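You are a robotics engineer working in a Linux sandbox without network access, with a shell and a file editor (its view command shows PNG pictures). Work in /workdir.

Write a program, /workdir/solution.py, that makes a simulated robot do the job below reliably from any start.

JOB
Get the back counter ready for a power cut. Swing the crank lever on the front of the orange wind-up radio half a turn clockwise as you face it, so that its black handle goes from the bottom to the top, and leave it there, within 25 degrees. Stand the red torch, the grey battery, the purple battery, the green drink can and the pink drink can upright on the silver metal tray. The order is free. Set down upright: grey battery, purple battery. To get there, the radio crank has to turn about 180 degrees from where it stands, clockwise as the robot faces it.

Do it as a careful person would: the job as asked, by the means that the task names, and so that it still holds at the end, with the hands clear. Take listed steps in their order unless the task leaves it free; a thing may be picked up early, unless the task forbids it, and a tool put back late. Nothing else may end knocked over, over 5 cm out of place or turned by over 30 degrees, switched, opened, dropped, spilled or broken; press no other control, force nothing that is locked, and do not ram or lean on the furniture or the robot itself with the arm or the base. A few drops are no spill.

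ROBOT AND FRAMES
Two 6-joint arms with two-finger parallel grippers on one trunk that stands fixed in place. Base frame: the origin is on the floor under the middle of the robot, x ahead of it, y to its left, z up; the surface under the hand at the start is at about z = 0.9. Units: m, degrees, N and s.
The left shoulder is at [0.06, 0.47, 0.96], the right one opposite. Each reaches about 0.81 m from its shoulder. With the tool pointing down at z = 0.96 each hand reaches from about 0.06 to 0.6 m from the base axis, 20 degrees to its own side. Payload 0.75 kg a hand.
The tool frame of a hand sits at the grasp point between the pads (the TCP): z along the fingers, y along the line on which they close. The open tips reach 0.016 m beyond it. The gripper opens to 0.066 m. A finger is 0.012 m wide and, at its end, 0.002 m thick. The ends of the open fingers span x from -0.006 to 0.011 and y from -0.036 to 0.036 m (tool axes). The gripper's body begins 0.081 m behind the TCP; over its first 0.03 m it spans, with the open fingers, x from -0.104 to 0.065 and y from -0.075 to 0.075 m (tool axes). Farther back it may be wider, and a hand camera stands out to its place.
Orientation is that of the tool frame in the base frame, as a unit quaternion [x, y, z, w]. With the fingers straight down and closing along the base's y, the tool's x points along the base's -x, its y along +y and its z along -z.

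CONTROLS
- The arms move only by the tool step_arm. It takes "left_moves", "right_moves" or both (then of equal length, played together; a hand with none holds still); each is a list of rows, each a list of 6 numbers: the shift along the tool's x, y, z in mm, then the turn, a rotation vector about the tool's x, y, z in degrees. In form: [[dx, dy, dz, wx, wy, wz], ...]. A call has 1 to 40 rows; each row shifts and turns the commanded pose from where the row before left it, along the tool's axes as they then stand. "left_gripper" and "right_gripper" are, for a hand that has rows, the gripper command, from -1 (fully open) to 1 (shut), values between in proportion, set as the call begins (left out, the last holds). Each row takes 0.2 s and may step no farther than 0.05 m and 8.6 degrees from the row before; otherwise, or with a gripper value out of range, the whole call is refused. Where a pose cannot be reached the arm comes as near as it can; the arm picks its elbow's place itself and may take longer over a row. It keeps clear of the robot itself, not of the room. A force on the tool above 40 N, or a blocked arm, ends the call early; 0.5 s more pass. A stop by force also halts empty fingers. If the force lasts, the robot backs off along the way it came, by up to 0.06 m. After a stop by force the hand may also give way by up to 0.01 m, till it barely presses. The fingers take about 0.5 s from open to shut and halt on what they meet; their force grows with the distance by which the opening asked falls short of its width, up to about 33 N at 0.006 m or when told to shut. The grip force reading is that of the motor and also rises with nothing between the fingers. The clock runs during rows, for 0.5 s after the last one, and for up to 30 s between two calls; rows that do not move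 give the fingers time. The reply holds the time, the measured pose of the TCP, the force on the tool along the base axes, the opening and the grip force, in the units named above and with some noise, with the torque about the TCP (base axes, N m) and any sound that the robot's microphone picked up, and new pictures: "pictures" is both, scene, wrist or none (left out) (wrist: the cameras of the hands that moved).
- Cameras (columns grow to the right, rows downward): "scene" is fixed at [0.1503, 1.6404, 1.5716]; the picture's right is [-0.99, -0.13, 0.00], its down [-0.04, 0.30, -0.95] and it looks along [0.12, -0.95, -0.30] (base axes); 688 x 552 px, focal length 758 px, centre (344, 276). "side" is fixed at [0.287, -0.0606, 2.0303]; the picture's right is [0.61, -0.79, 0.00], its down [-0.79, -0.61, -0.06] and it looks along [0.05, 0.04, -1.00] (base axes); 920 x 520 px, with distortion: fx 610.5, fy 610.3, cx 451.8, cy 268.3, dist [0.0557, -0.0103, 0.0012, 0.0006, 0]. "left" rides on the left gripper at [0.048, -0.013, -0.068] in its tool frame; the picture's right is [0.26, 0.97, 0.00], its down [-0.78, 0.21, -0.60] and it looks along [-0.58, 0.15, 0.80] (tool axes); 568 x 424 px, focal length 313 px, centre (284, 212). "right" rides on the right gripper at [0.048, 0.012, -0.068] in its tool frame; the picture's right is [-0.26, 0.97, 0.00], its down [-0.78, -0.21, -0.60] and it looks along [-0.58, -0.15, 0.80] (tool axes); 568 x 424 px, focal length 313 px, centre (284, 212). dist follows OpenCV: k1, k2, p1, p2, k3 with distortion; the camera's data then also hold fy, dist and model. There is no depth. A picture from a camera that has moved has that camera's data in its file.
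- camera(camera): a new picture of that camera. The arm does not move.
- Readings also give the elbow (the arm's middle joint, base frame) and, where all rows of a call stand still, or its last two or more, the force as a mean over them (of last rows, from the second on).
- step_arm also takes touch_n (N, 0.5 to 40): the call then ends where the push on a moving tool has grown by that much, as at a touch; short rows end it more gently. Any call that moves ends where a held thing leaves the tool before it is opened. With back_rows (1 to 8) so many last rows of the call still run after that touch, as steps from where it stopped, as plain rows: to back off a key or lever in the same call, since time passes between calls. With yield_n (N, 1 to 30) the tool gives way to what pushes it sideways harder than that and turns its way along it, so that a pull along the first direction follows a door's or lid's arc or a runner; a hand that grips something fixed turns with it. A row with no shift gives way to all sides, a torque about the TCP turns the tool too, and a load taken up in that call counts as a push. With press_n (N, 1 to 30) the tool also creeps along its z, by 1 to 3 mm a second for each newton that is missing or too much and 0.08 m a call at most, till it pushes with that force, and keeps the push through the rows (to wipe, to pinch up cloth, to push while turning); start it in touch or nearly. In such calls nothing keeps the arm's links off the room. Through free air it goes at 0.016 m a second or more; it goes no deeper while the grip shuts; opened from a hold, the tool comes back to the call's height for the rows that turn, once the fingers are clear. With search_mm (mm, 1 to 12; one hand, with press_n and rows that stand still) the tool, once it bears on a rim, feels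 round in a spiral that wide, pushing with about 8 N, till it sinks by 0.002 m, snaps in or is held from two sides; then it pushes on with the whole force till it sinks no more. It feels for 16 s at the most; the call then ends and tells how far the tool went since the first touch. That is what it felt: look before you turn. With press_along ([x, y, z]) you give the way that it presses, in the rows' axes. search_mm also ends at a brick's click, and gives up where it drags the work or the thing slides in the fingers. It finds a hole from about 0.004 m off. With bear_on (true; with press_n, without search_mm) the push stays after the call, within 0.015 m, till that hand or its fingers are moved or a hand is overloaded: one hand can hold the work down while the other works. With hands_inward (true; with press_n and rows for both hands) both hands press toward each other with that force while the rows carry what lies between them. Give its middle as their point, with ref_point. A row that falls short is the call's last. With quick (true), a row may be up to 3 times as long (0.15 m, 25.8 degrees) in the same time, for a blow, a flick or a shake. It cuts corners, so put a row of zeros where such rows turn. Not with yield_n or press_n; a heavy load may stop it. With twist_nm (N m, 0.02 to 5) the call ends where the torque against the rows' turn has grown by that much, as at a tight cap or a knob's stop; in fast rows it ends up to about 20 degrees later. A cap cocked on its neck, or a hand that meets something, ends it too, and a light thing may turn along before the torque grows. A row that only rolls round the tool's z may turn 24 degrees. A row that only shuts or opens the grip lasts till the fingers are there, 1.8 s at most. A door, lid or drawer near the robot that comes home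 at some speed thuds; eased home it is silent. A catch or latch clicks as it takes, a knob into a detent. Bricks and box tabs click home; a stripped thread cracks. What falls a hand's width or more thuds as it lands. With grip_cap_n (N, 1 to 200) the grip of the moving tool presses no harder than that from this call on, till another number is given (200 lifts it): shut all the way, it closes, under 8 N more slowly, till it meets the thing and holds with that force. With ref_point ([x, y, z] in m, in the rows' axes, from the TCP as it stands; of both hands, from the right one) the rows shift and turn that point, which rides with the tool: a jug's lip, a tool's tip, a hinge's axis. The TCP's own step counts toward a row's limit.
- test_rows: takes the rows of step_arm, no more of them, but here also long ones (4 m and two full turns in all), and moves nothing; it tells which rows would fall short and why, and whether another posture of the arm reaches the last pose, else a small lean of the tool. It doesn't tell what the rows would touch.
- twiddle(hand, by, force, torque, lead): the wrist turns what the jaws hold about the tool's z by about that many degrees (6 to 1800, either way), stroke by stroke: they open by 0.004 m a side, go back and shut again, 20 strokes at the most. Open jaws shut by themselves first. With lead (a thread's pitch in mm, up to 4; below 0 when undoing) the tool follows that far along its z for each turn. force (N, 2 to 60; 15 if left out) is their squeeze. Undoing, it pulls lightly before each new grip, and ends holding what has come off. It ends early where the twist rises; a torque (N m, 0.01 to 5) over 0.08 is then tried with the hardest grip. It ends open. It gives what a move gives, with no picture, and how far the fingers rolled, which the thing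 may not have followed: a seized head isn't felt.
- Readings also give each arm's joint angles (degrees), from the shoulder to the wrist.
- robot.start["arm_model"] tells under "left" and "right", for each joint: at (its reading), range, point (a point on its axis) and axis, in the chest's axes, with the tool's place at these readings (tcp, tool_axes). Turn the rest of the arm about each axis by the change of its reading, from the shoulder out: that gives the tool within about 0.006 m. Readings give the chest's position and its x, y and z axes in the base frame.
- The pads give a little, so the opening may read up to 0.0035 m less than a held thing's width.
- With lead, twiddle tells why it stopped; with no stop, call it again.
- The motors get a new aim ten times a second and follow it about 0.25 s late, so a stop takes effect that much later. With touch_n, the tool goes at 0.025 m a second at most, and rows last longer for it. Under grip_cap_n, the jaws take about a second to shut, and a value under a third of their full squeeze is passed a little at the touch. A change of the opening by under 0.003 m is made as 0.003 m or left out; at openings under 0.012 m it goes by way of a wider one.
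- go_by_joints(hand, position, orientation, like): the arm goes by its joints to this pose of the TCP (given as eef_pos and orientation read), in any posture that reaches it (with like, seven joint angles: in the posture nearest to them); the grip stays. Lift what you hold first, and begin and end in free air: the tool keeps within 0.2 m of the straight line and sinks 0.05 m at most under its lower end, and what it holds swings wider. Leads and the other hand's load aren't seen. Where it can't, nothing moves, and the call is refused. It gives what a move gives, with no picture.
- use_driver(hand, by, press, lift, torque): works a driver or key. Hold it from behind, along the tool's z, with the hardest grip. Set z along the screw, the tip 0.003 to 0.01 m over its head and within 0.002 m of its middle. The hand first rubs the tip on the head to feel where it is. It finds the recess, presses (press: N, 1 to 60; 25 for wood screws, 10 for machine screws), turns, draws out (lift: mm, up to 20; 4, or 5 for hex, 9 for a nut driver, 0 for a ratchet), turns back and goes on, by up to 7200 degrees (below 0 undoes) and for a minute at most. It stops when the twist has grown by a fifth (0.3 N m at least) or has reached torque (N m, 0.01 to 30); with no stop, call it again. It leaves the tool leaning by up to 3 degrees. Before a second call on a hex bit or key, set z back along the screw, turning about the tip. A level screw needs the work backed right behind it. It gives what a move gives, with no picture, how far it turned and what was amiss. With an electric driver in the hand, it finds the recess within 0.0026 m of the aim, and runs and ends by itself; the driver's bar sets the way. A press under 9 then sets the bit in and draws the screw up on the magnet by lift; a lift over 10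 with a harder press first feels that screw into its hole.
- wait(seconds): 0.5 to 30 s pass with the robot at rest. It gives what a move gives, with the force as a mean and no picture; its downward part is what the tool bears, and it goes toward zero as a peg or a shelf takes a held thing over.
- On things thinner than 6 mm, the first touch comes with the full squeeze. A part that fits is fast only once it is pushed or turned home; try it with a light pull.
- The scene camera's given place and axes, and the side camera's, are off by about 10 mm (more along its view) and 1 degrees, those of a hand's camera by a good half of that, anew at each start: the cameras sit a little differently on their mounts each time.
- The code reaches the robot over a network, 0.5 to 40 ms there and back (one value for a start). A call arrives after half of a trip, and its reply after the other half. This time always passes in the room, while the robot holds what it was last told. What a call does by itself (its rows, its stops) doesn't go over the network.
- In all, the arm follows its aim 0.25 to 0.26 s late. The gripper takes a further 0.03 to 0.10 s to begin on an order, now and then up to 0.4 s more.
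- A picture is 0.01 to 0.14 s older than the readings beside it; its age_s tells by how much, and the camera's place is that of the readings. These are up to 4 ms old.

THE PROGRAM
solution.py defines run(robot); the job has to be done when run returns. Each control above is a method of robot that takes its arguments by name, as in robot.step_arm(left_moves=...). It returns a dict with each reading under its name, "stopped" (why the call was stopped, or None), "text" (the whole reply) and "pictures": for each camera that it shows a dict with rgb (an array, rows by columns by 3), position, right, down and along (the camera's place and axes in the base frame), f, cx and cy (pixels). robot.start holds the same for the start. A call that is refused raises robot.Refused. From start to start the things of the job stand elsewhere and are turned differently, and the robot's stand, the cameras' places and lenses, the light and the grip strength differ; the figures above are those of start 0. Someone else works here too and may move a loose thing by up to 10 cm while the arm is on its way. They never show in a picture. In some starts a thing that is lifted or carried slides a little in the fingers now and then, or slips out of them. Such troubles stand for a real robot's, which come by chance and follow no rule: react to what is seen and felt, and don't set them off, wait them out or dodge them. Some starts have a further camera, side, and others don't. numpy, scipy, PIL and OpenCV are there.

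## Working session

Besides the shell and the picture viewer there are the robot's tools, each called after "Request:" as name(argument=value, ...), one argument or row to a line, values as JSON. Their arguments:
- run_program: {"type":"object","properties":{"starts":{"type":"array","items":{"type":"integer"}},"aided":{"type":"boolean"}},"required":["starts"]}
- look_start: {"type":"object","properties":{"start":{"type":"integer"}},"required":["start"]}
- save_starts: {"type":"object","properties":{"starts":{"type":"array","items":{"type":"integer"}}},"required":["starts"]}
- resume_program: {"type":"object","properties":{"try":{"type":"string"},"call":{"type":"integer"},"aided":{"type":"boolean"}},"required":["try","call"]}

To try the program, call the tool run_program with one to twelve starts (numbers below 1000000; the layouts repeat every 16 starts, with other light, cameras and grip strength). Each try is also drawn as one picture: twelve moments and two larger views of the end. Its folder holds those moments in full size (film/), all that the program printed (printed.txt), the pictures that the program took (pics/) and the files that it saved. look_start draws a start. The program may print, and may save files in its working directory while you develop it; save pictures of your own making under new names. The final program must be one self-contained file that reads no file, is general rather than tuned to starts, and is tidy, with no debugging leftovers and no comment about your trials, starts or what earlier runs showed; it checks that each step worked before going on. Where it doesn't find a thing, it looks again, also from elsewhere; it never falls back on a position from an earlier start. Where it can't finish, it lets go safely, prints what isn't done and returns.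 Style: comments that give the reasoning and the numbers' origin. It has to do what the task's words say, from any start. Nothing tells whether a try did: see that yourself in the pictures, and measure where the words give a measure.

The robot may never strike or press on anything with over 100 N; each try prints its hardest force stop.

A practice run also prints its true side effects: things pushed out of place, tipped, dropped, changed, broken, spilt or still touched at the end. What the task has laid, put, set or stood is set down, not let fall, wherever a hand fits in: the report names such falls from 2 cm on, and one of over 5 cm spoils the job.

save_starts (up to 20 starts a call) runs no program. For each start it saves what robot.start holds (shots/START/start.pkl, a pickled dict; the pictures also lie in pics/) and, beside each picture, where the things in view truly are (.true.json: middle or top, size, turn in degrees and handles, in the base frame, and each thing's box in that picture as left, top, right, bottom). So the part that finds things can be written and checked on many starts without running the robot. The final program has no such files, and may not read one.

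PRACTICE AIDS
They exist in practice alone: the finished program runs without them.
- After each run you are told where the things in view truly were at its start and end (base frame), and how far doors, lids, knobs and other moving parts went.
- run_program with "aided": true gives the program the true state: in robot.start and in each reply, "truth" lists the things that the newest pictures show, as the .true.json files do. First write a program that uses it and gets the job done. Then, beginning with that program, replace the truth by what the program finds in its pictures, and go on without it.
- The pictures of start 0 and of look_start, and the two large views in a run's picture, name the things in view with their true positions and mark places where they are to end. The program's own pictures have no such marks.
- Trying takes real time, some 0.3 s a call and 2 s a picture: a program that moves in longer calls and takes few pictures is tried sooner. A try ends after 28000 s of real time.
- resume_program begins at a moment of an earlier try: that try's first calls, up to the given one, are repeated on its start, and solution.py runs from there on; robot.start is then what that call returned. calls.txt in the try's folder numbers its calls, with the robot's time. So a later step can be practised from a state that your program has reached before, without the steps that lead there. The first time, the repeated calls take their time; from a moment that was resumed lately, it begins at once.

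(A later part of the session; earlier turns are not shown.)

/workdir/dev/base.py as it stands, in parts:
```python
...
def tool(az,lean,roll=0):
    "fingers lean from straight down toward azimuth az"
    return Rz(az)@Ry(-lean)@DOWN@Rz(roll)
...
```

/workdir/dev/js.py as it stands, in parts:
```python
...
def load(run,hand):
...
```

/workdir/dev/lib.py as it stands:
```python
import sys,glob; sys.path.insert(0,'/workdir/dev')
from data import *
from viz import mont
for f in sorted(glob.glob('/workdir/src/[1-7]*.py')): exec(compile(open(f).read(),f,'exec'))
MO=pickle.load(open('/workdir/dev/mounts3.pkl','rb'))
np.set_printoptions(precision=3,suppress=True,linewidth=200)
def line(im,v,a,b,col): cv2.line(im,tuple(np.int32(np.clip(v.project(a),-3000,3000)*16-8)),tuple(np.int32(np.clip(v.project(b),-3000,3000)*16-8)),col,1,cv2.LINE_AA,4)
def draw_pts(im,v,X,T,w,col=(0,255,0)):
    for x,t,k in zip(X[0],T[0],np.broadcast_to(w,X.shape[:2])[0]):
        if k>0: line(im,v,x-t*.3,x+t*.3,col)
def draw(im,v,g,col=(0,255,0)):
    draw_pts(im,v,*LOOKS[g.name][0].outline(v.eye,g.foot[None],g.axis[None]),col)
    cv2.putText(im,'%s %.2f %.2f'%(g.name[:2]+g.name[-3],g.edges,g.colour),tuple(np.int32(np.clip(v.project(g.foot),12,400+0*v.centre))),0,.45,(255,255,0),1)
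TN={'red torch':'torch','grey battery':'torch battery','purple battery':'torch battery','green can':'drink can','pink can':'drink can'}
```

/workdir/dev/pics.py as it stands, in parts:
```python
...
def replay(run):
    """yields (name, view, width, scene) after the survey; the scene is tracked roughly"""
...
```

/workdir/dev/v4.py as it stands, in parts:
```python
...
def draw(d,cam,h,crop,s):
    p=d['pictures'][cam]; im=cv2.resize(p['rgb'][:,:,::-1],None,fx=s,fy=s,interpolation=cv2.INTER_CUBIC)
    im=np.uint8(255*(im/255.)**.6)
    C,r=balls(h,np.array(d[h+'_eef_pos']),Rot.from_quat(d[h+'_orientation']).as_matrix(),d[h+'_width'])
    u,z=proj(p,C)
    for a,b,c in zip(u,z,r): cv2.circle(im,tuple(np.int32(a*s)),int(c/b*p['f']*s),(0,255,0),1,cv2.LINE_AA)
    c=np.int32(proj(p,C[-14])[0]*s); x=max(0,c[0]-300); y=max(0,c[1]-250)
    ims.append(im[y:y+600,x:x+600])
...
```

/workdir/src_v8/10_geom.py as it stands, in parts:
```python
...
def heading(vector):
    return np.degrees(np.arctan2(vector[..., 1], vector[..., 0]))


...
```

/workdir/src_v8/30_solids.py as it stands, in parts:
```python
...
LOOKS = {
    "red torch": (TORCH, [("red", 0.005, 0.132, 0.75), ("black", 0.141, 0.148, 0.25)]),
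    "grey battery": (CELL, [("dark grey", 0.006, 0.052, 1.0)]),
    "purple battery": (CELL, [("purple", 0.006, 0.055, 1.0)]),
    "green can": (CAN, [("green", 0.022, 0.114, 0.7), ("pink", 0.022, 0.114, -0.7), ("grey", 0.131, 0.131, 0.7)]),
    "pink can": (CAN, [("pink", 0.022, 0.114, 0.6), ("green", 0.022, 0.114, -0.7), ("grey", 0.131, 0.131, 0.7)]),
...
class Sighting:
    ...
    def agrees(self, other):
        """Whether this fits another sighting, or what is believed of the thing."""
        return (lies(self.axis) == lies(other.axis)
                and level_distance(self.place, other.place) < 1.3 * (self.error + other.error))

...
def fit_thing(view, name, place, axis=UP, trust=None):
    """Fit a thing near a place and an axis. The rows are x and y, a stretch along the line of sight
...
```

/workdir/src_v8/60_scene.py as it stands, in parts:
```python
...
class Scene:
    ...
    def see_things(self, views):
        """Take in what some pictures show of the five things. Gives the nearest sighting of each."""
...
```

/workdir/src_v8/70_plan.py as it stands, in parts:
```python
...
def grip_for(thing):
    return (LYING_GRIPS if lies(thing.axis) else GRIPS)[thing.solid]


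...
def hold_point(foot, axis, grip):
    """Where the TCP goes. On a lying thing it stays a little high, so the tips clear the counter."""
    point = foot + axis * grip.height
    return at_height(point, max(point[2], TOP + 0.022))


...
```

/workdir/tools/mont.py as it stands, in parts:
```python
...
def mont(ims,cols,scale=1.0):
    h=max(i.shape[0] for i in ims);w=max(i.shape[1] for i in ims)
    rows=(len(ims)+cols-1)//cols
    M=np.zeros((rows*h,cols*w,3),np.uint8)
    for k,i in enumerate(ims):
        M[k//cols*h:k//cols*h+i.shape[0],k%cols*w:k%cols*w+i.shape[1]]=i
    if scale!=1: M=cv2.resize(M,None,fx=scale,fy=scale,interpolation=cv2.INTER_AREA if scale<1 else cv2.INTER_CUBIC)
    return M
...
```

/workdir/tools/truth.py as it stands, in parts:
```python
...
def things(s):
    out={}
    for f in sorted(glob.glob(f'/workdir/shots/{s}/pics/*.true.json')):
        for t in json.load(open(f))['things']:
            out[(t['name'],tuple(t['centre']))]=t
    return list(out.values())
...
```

View /workdir/view/b.png

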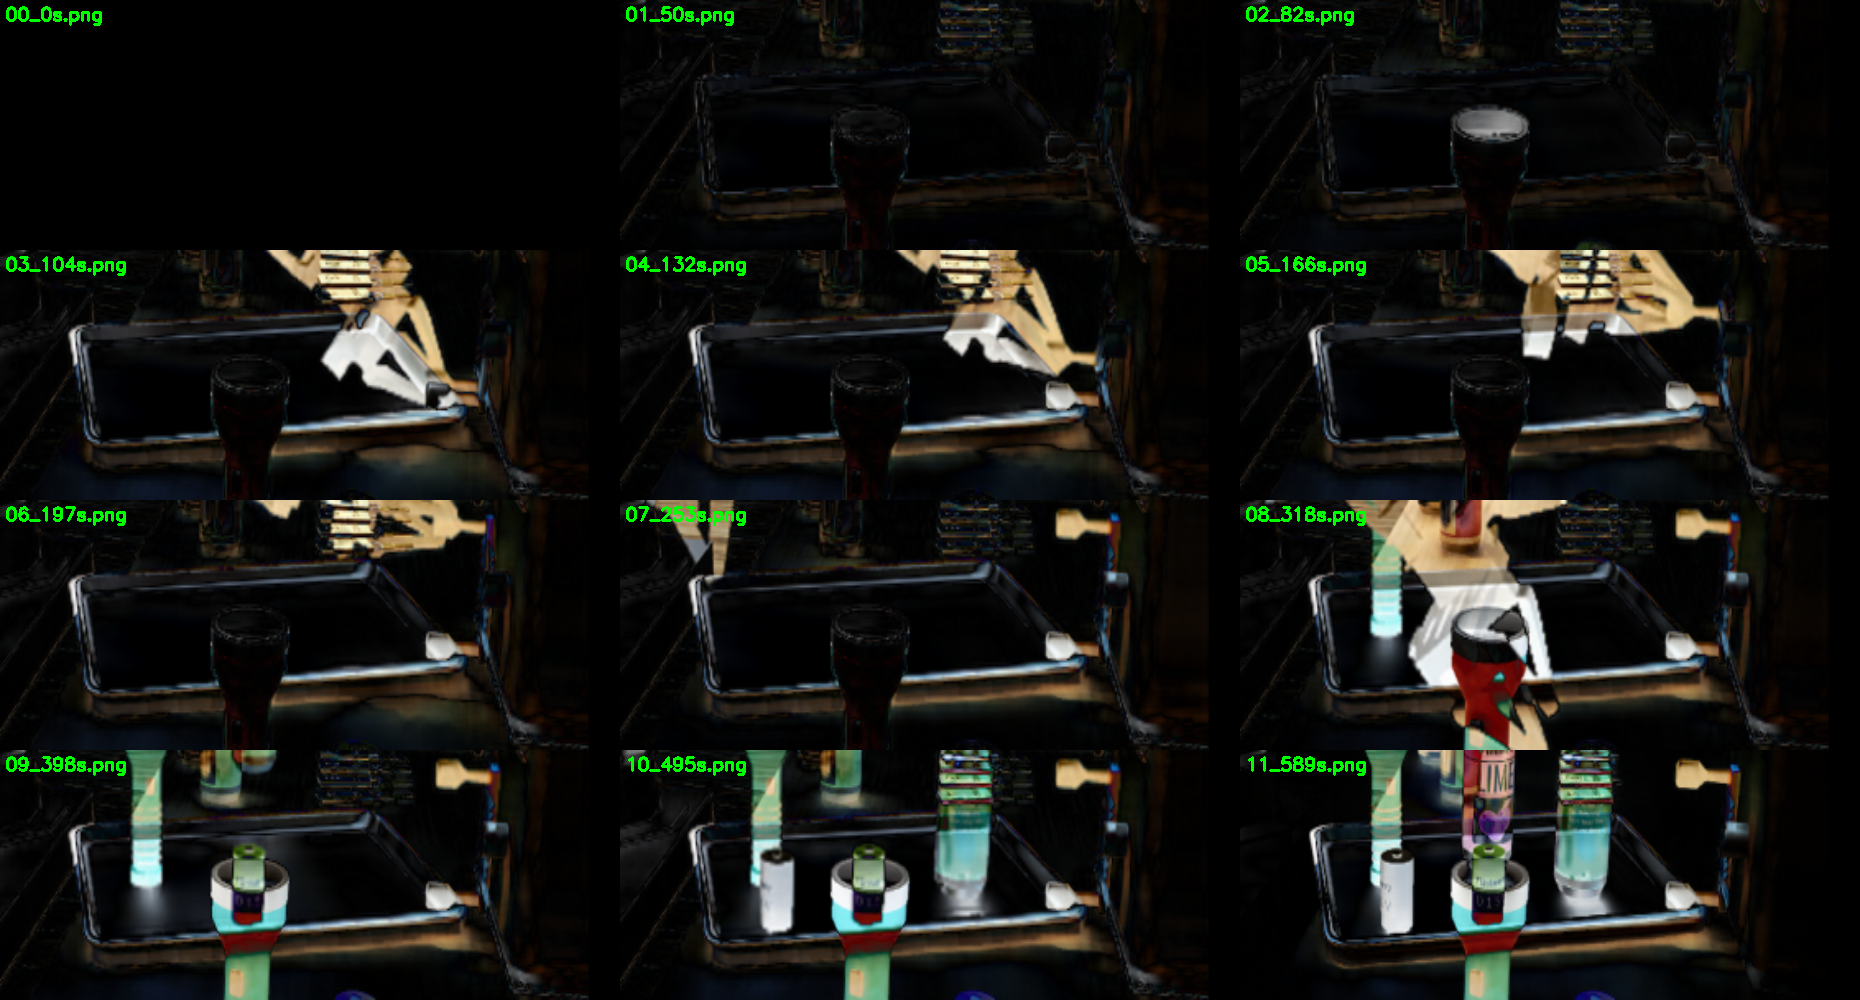

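View /workdir/view/a.png

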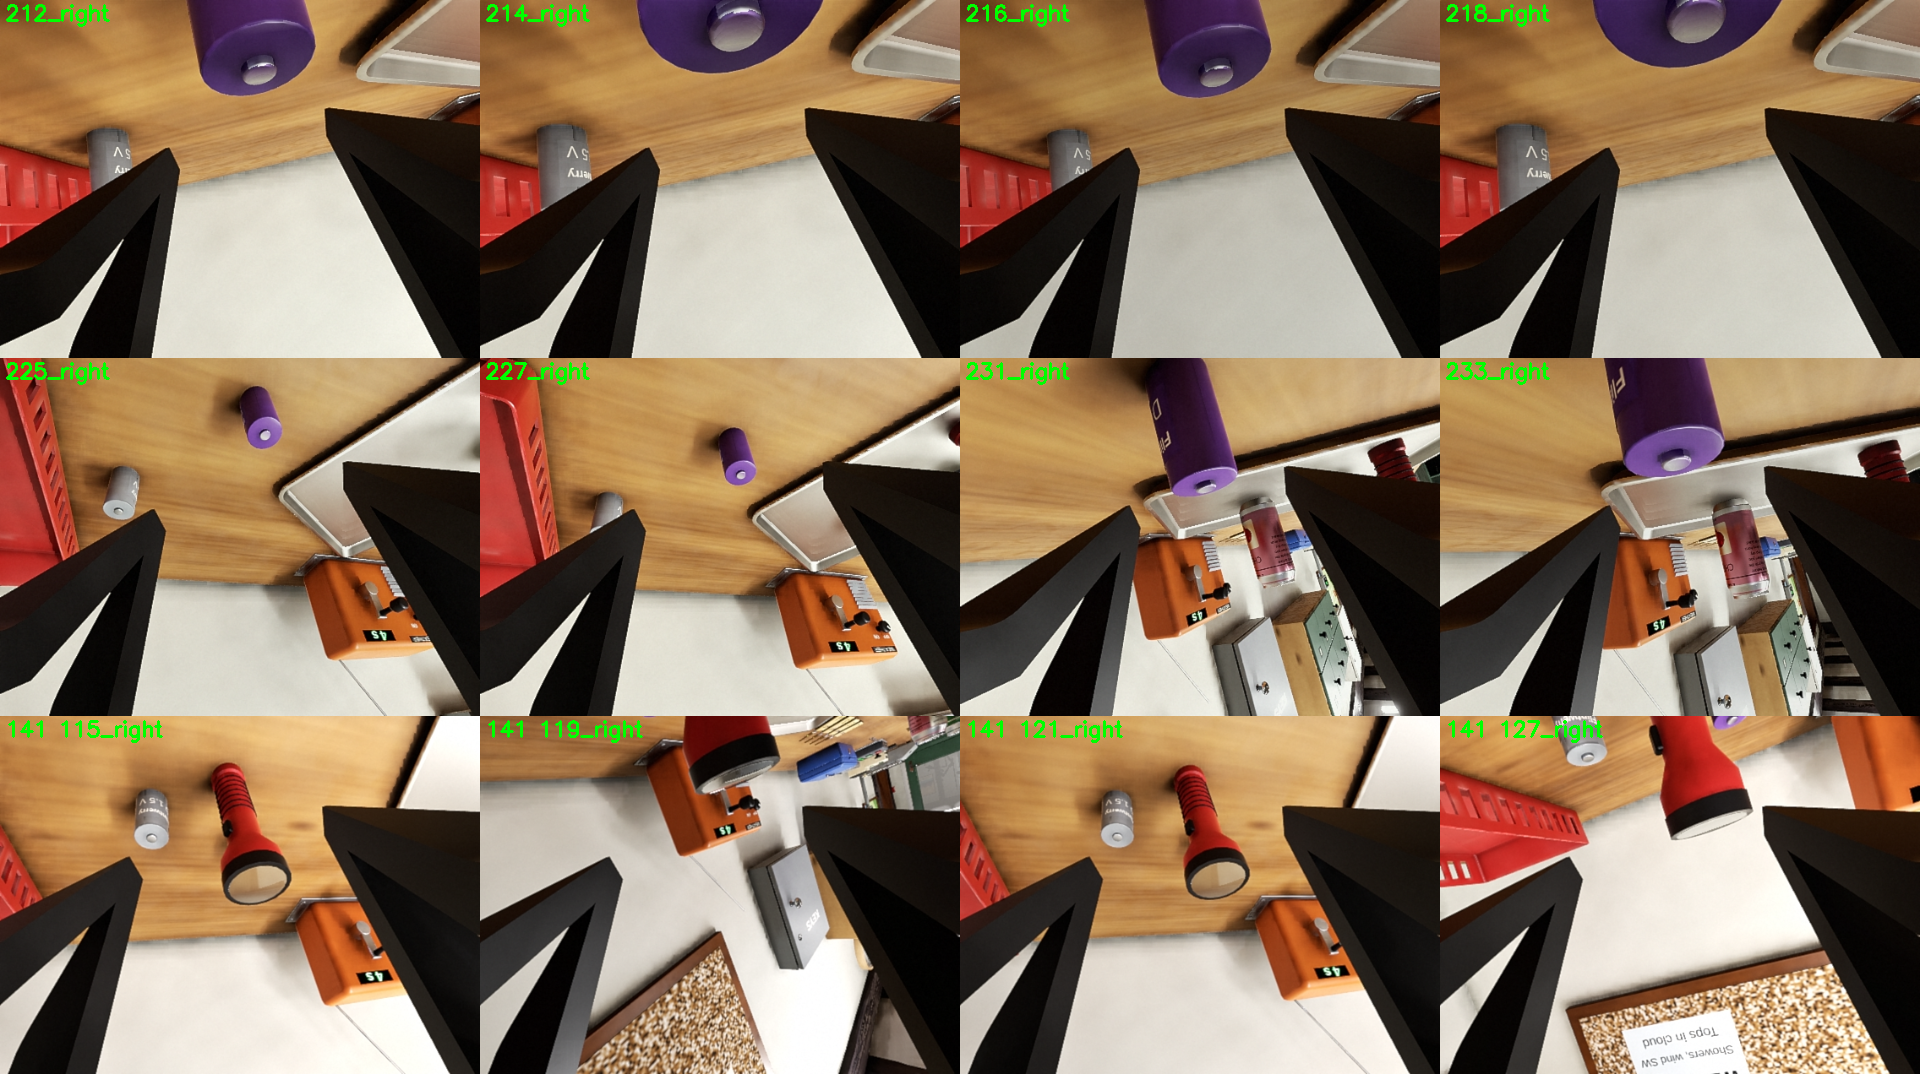

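```bash
cd /workdir/dev && export OMP_NUM_THREADS=1 OPENBLAS_NUM_THREADS=1; cat data.py | head -40; cat > q1.py <<'E'
from pics import *
run=sys.argv[1]; want=sys.argv[3:]; name=[n for n in LOOKS if n.startswith(sys.argv[2])][0]
k=int(run.split('start')[1])%16
T=json.load(open(glob.glob('/workdir/shots/%d/pics/*scene.true.json'%k)[0]))
T=T if isinstance(T,list) else T['things']
print([(t['name'],t['centre']) for t in T if t['name']==TN[name]])
ims=[]
for n,v,w,scene in replay(run):
    if n[:3] not in want:
        if int(n[:3])<int(want[0]) and v.tcp[2]>1.08 and w>.05: scene.see_things([v])
        continue
    th=scene.things[name]; print(n,'tcp',v.tcp,'lean %.0f az %.0f'%(np.degrees(np.arccos(-v.tool[2,2])),heading(v.tool[:,2])),'w',w,'believed',th.place,'tilt',np.degrees(v.tilt),'mount',v.bias.mount)
    im=v.rgb.copy()
    for _ in range(4):
        g=fit_thing(v,name,th.place,th.axis,th.error+.005)
        print('    %.2f e %.2f seen %.2f'%(g.score,g.edges,g.seen),'place',g.place,'foot',g.foot,'axis',np.degrees(g.axis[:2]),'hold',hold_point(g.foot,g.axis,grip_for(th)))
    draw(im,v,g); ims.append(im)
    print('  seen:',{k:round(s.score,2) for k,s in scene.see_things([v]).items()})
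    if n[:3]==want[-1]: break
cv2.imwrite('/workdir/view/a.png',mont(ims,3,1)[...,::-1])
E
python q1.py 032_start126 purple 208 212 214 216 218 225 231 233; sed -n 180,200p ../runs/032_start126/calls.txt
```

```text
import glob,pickle,numpy as np
from scipy.spatial.transform import Rotation as Rot
def runs(pat='00[56]'):
    for f in sorted(glob.glob(f'/workdir/runs/{pat}_*/log.pkl'),key=lambda f:int(f.split('start')[1].split('/')[0])):
        yield int(f.split('start')[1].split('/')[0]),pickle.load(open(f,'rb'))
def pose(d,h): return np.array(d[h+'_eef_pos']),Rot.from_quat(d[h+'_orientation']).as_matrix()
[('torch battery', [0.566, -0.308, 0.93]), ('torch battery', [0.483, -0.176, 0.93])]
208_right tcp [ 0.384 -0.239  1.122] lean 21 az 37 w 0.066 believed [ 0.482 -0.166  0.9  ] tilt [ 0.849  2.587 -0.816] mount [-0.002 -0.003  0.003]
    1.34 e 0.85 seen 1.00 place [ 0.483 -0.17   0.9  ] foot [ 0.486 -0.167  0.902] axis [-0.753 -0.759] hold [ 0.485 -0.168  0.942]
    1.34 e 0.85 seen 1.00 place [ 0.483 -0.17   0.9  ] foot [ 0.486 -0.167  0.902] axis [-0.662 -0.645] hold [ 0.485 -0.167  0.942]
    1.34 e 0.85 seen 1.00 place [ 0.483 -0.17   0.9  ] foot [ 0.486 -0.167  0.902] axis [-0.674 -0.705] hold [ 0.485 -0.168  0.942]
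    1.34 e 0.85 seen 1.00 place [ 0.483 -0.17   0.9  ] foot [ 0.486 -0.167  0.902] axis [-0.683 -0.739] hold [ 0.485 -0.168  0.942]
  seen: {'grey battery': 0.96, 'purple battery': 1.34}
212_right tcp [ 0.438 -0.174  0.99 ] lean 45 az 5 w 0.054 believed [ 0.482 -0.168  0.9  ] tilt [ 0.655  1.688 -2.717] mount [-0.002 -0.003  0.003]
    0.66 e 0.28 seen 0.77 place [ 0.47  -0.173  0.9  ] foot [ 0.467 -0.172  0.9  ] axis [ 2.351 -0.312] hold [ 0.468 -0.172  0.94 ]
    0.62 e 0.25 seen 0.81 place [ 0.475 -0.173  0.9  ] foot [ 0.473 -0.173  0.897] axis [0.948 0.566] hold [ 0.474 -0.173  0.937]
    0.66 e 0.28 seen 0.77 place [ 0.47  -0.173  0.9  ] foot [ 0.466 -0.172  0.9  ] axis [ 2.449 -0.349] hold [ 0.468 -0.172  0.94 ]
    0.62 e 0.24 seen 0.81 place [ 0.475 -0.173  0.9  ] foot [ 0.473 -0.174  0.897] axis [1.006 0.508] hold [ 0.474 -0.173  0.937]
  seen: {'grey battery': 1.25, 'purple battery': 0.64}
214_right tcp [ 0.466 -0.173  0.982] lean 45 az 6 w 0.054 believed [ 0.473 -0.171  0.9  ] tilt [ 0.726  1.714 -2.704] mount [-0.002 -0.003  0.003]
    0.39 e 0.17 seen 0.65 place [ 0.468 -0.177  0.9  ] foot [ 0.467 -0.178  0.899] axis [0.555 0.372] hold [ 0.468 -0.177  0.939]
    0.48 e 0.14 seen 0.71 place [ 0.478 -0.181  0.9  ] foot [ 0.482 -0.182  0.891] axis [-2.391  0.61 ] hold [ 0.48  -0.182  0.931]
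    0.37 e 0.09 seen 0.63 place [ 0.465 -0.173  0.9  ] foot [ 0.464 -0.174  0.901] axis [0.745 0.596] hold [ 0.464 -0.174  0.94 ]
    0.48 e 0.14 seen 0.71 place [ 0.478 -0.181  0.9  ] foot [ 0.482 -0.182  0.892] axis [-2.536  0.944] hold [ 0.48  -0.181  0.931]
  seen: {'grey battery': 1.31}
216_right tcp [ 0.436 -0.173  0.99 ] lean 45 az 5 w 0.054 believed [ 0.473 -0.171  0.9  ] tilt [ 0.649  1.693 -2.714] mount [-0.002 -0.003  0.003]
    0.66 e 0.29 seen 0.79 place [ 0.472 -0.173  0.9  ] foot [ 0.468 -0.172  0.899] axis [ 2.248 -0.245] hold [ 0.47  -0.173  0.939]
    0.66 e 0.28 seen 0.79 place [ 0.473 -0.173  0.9  ] foot [ 0.469 -0.173  0.898] axis [2.109 0.169] hold [ 0.471 -0.173  0.938]
    0.66 e 0.28 seen 0.79 place [ 0.472 -0.173  0.9  ] foot [ 0.469 -0.173  0.899] axis [ 1.962 -0.143] hold [ 0.47  -0.173  0.939]
    0.66 e 0.29 seen 0.79 place [ 0.472 -0.173  0.9  ] foot [ 0.469 -0.173  0.899] axis [ 2.253 -0.246] hold [ 0.47  -0.173  0.939]
  seen: {'grey battery': 1.17, 'purple battery': 0.66}
218_right tcp [ 0.468 -0.174  0.982] lean 45 az 5 w 0.054 believed [ 0.473 -0.172  0.9  ] tilt [ 0.73   1.729 -2.692] mount [-0.002 -0.003  0.003]
    0.37 e 0.15 seen 0.63 place [ 0.467 -0.176  0.9  ] foot [ 0.467 -0.177  0.9  ] axis [-0.208  0.592] hold [ 0.467 -0.176  0.94 ]
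    0.37 e 0.09 seen 0.63 place [ 0.468 -0.173  0.9  ] foot [ 0.468 -0.172  0.899] axis [-0.282 -0.387] hold [ 0.468 -0.172  0.939]
    0.39 e 0.17 seen 0.65 place [ 0.466 -0.177  0.9  ] foot [ 0.467 -0.179  0.9  ] axis [-0.854  1.182] hold [ 0.467 -0.178  0.94 ]
    0.38 e 0.16 seen 0.65 place [ 0.466 -0.177  0.9  ] foot [ 0.467 -0.179  0.9  ] axis [-0.492  1.172] hold [ 0.467 -0.178  0.94 ]
  seen: {'grey battery': 1.33}
225_right tcp [ 0.374 -0.244  1.129] lean 20 az 37 w 0.066 believed [ 0.473 -0.172  0.9  ] tilt [ 0.743  2.67  -0.78 ] mount [-0.002 -0.003  0.003]
    0.58 e 0.16 seen 1.00 place [ 0.46  -0.171  0.9  ] foot [ 0.463 -0.153  0.899] axis [-0.687 -4.297] hold [ 0.462 -0.156  0.939]
    1.29 e 0.81 seen 1.00 place [ 0.433 -0.177  0.9  ] foot [ 0.434 -0.177  0.901] axis [-0.359 -0.198] hold [ 0.434 -0.177  0.941]
    1.29 e 0.82 seen 1.00 place [ 0.433 -0.177  0.9  ] foot [ 0.435 -0.176  0.901] axis [-0.493 -0.138] hold [ 0.434 -0.176  0.941]
    0.59 e 0.17 seen 1.00 place [ 0.457 -0.171  0.9  ] foot [ 0.462 -0.155  0.901] axis [-1.284 -4.198] hold [ 0.461 -0.157  0.941]
  seen: {'grey battery': 0.91, 'purple battery': 1.28}
231_right tcp [ 0.414 -0.222  0.988] lean 45 az 68 w 0.054 believed [ 0.433 -0.177  0.9  ] tilt [ 1.992  2.612 -0.345] mount [-0.002 -0.003  0.003]
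    1.21 e 0.71 seen 0.89 place [ 0.432 -0.182  0.9  ] foot [ 0.433 -0.181  0.901] axis [-0.733 -0.883] hold [ 0.432 -0.181  0.941]
    1.22 e 0.72 seen 0.87 place [ 0.431 -0.182  0.9  ] foot [ 0.433 -0.181  0.901] axis [-1.196 -0.921] hold [ 0.432 -0.182  0.941]
    1.22 e 0.72 seen 0.87 place [ 0.431 -0.182  0.9  ] foot [ 0.433 -0.181  0.901] axis [-1.076 -0.499] hold [ 0.432 -0.182  0.941]
    1.22 e 0.72 seen 0.87 place [ 0.431 -0.182  0.9  ] foot [ 0.433 -0.181  0.901] axis [-1.094 -0.717] hold [ 0.432 -0.182  0.941]
  seen: {'purple battery': 1.21}
233_right tcp [ 0.43  -0.183  0.984] lean 45 az 69 w 0.054 believed [ 0.432 -0.181  0.9  ] tilt [ 1.737  3.07  -0.654] mount [-0.002 -0.003  0.003]
    1.09 e 0.76 seen 0.62 place [ 0.431 -0.182  0.9  ] foot [ 0.431 -0.181  0.901] axis [ 0.043 -0.182] hold [ 0.431 -0.181  0.941]
    1.08 e 0.75 seen 0.62 place [ 0.431 -0.182  0.9  ] foot [ 0.431 -0.181  0.901] axis [ 0.041 -0.26 ] hold [ 0.431 -0.181  0.941]
    1.08 e 0.75 seen 0.62 place [ 0.431 -0.181  0.9  ] foot [ 0.431 -0.182  0.901] axis [-0.04   0.108] hold [ 0.431 -0.181  0.941]
    1.09 e 0.76 seen 0.62 place [ 0.431 -0.182  0.9  ] foot [ 0.431 -0.182  0.901] axis [0.099 0.181] hold [ 0.431 -0.182  0.941]
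  seen: {'purple battery': 1.09}
180 387.7 s step_arm
181 392.2 s step_arm
182 392.9 s step_arm
183 395.2 s step_arm
184 395.9 s step_arm
185 398.6 s step_arm
186 401.7 s step_arm
187 403.4 s step_arm
188 408.2 s step_arm
189 411.8 s step_arm
190 412.5 s step_arm
191 415.5 s step_arm
192 416.2 s step_arm
193 418.9 s step_arm
194 422.4 s step_arm
195 423.1 s step_arm
196 426.6 s step_arm
197 427.3 s step_arm
198 430.1 s step_arm
199 432.8 s step_arm
200 433.5 s step_arm
```

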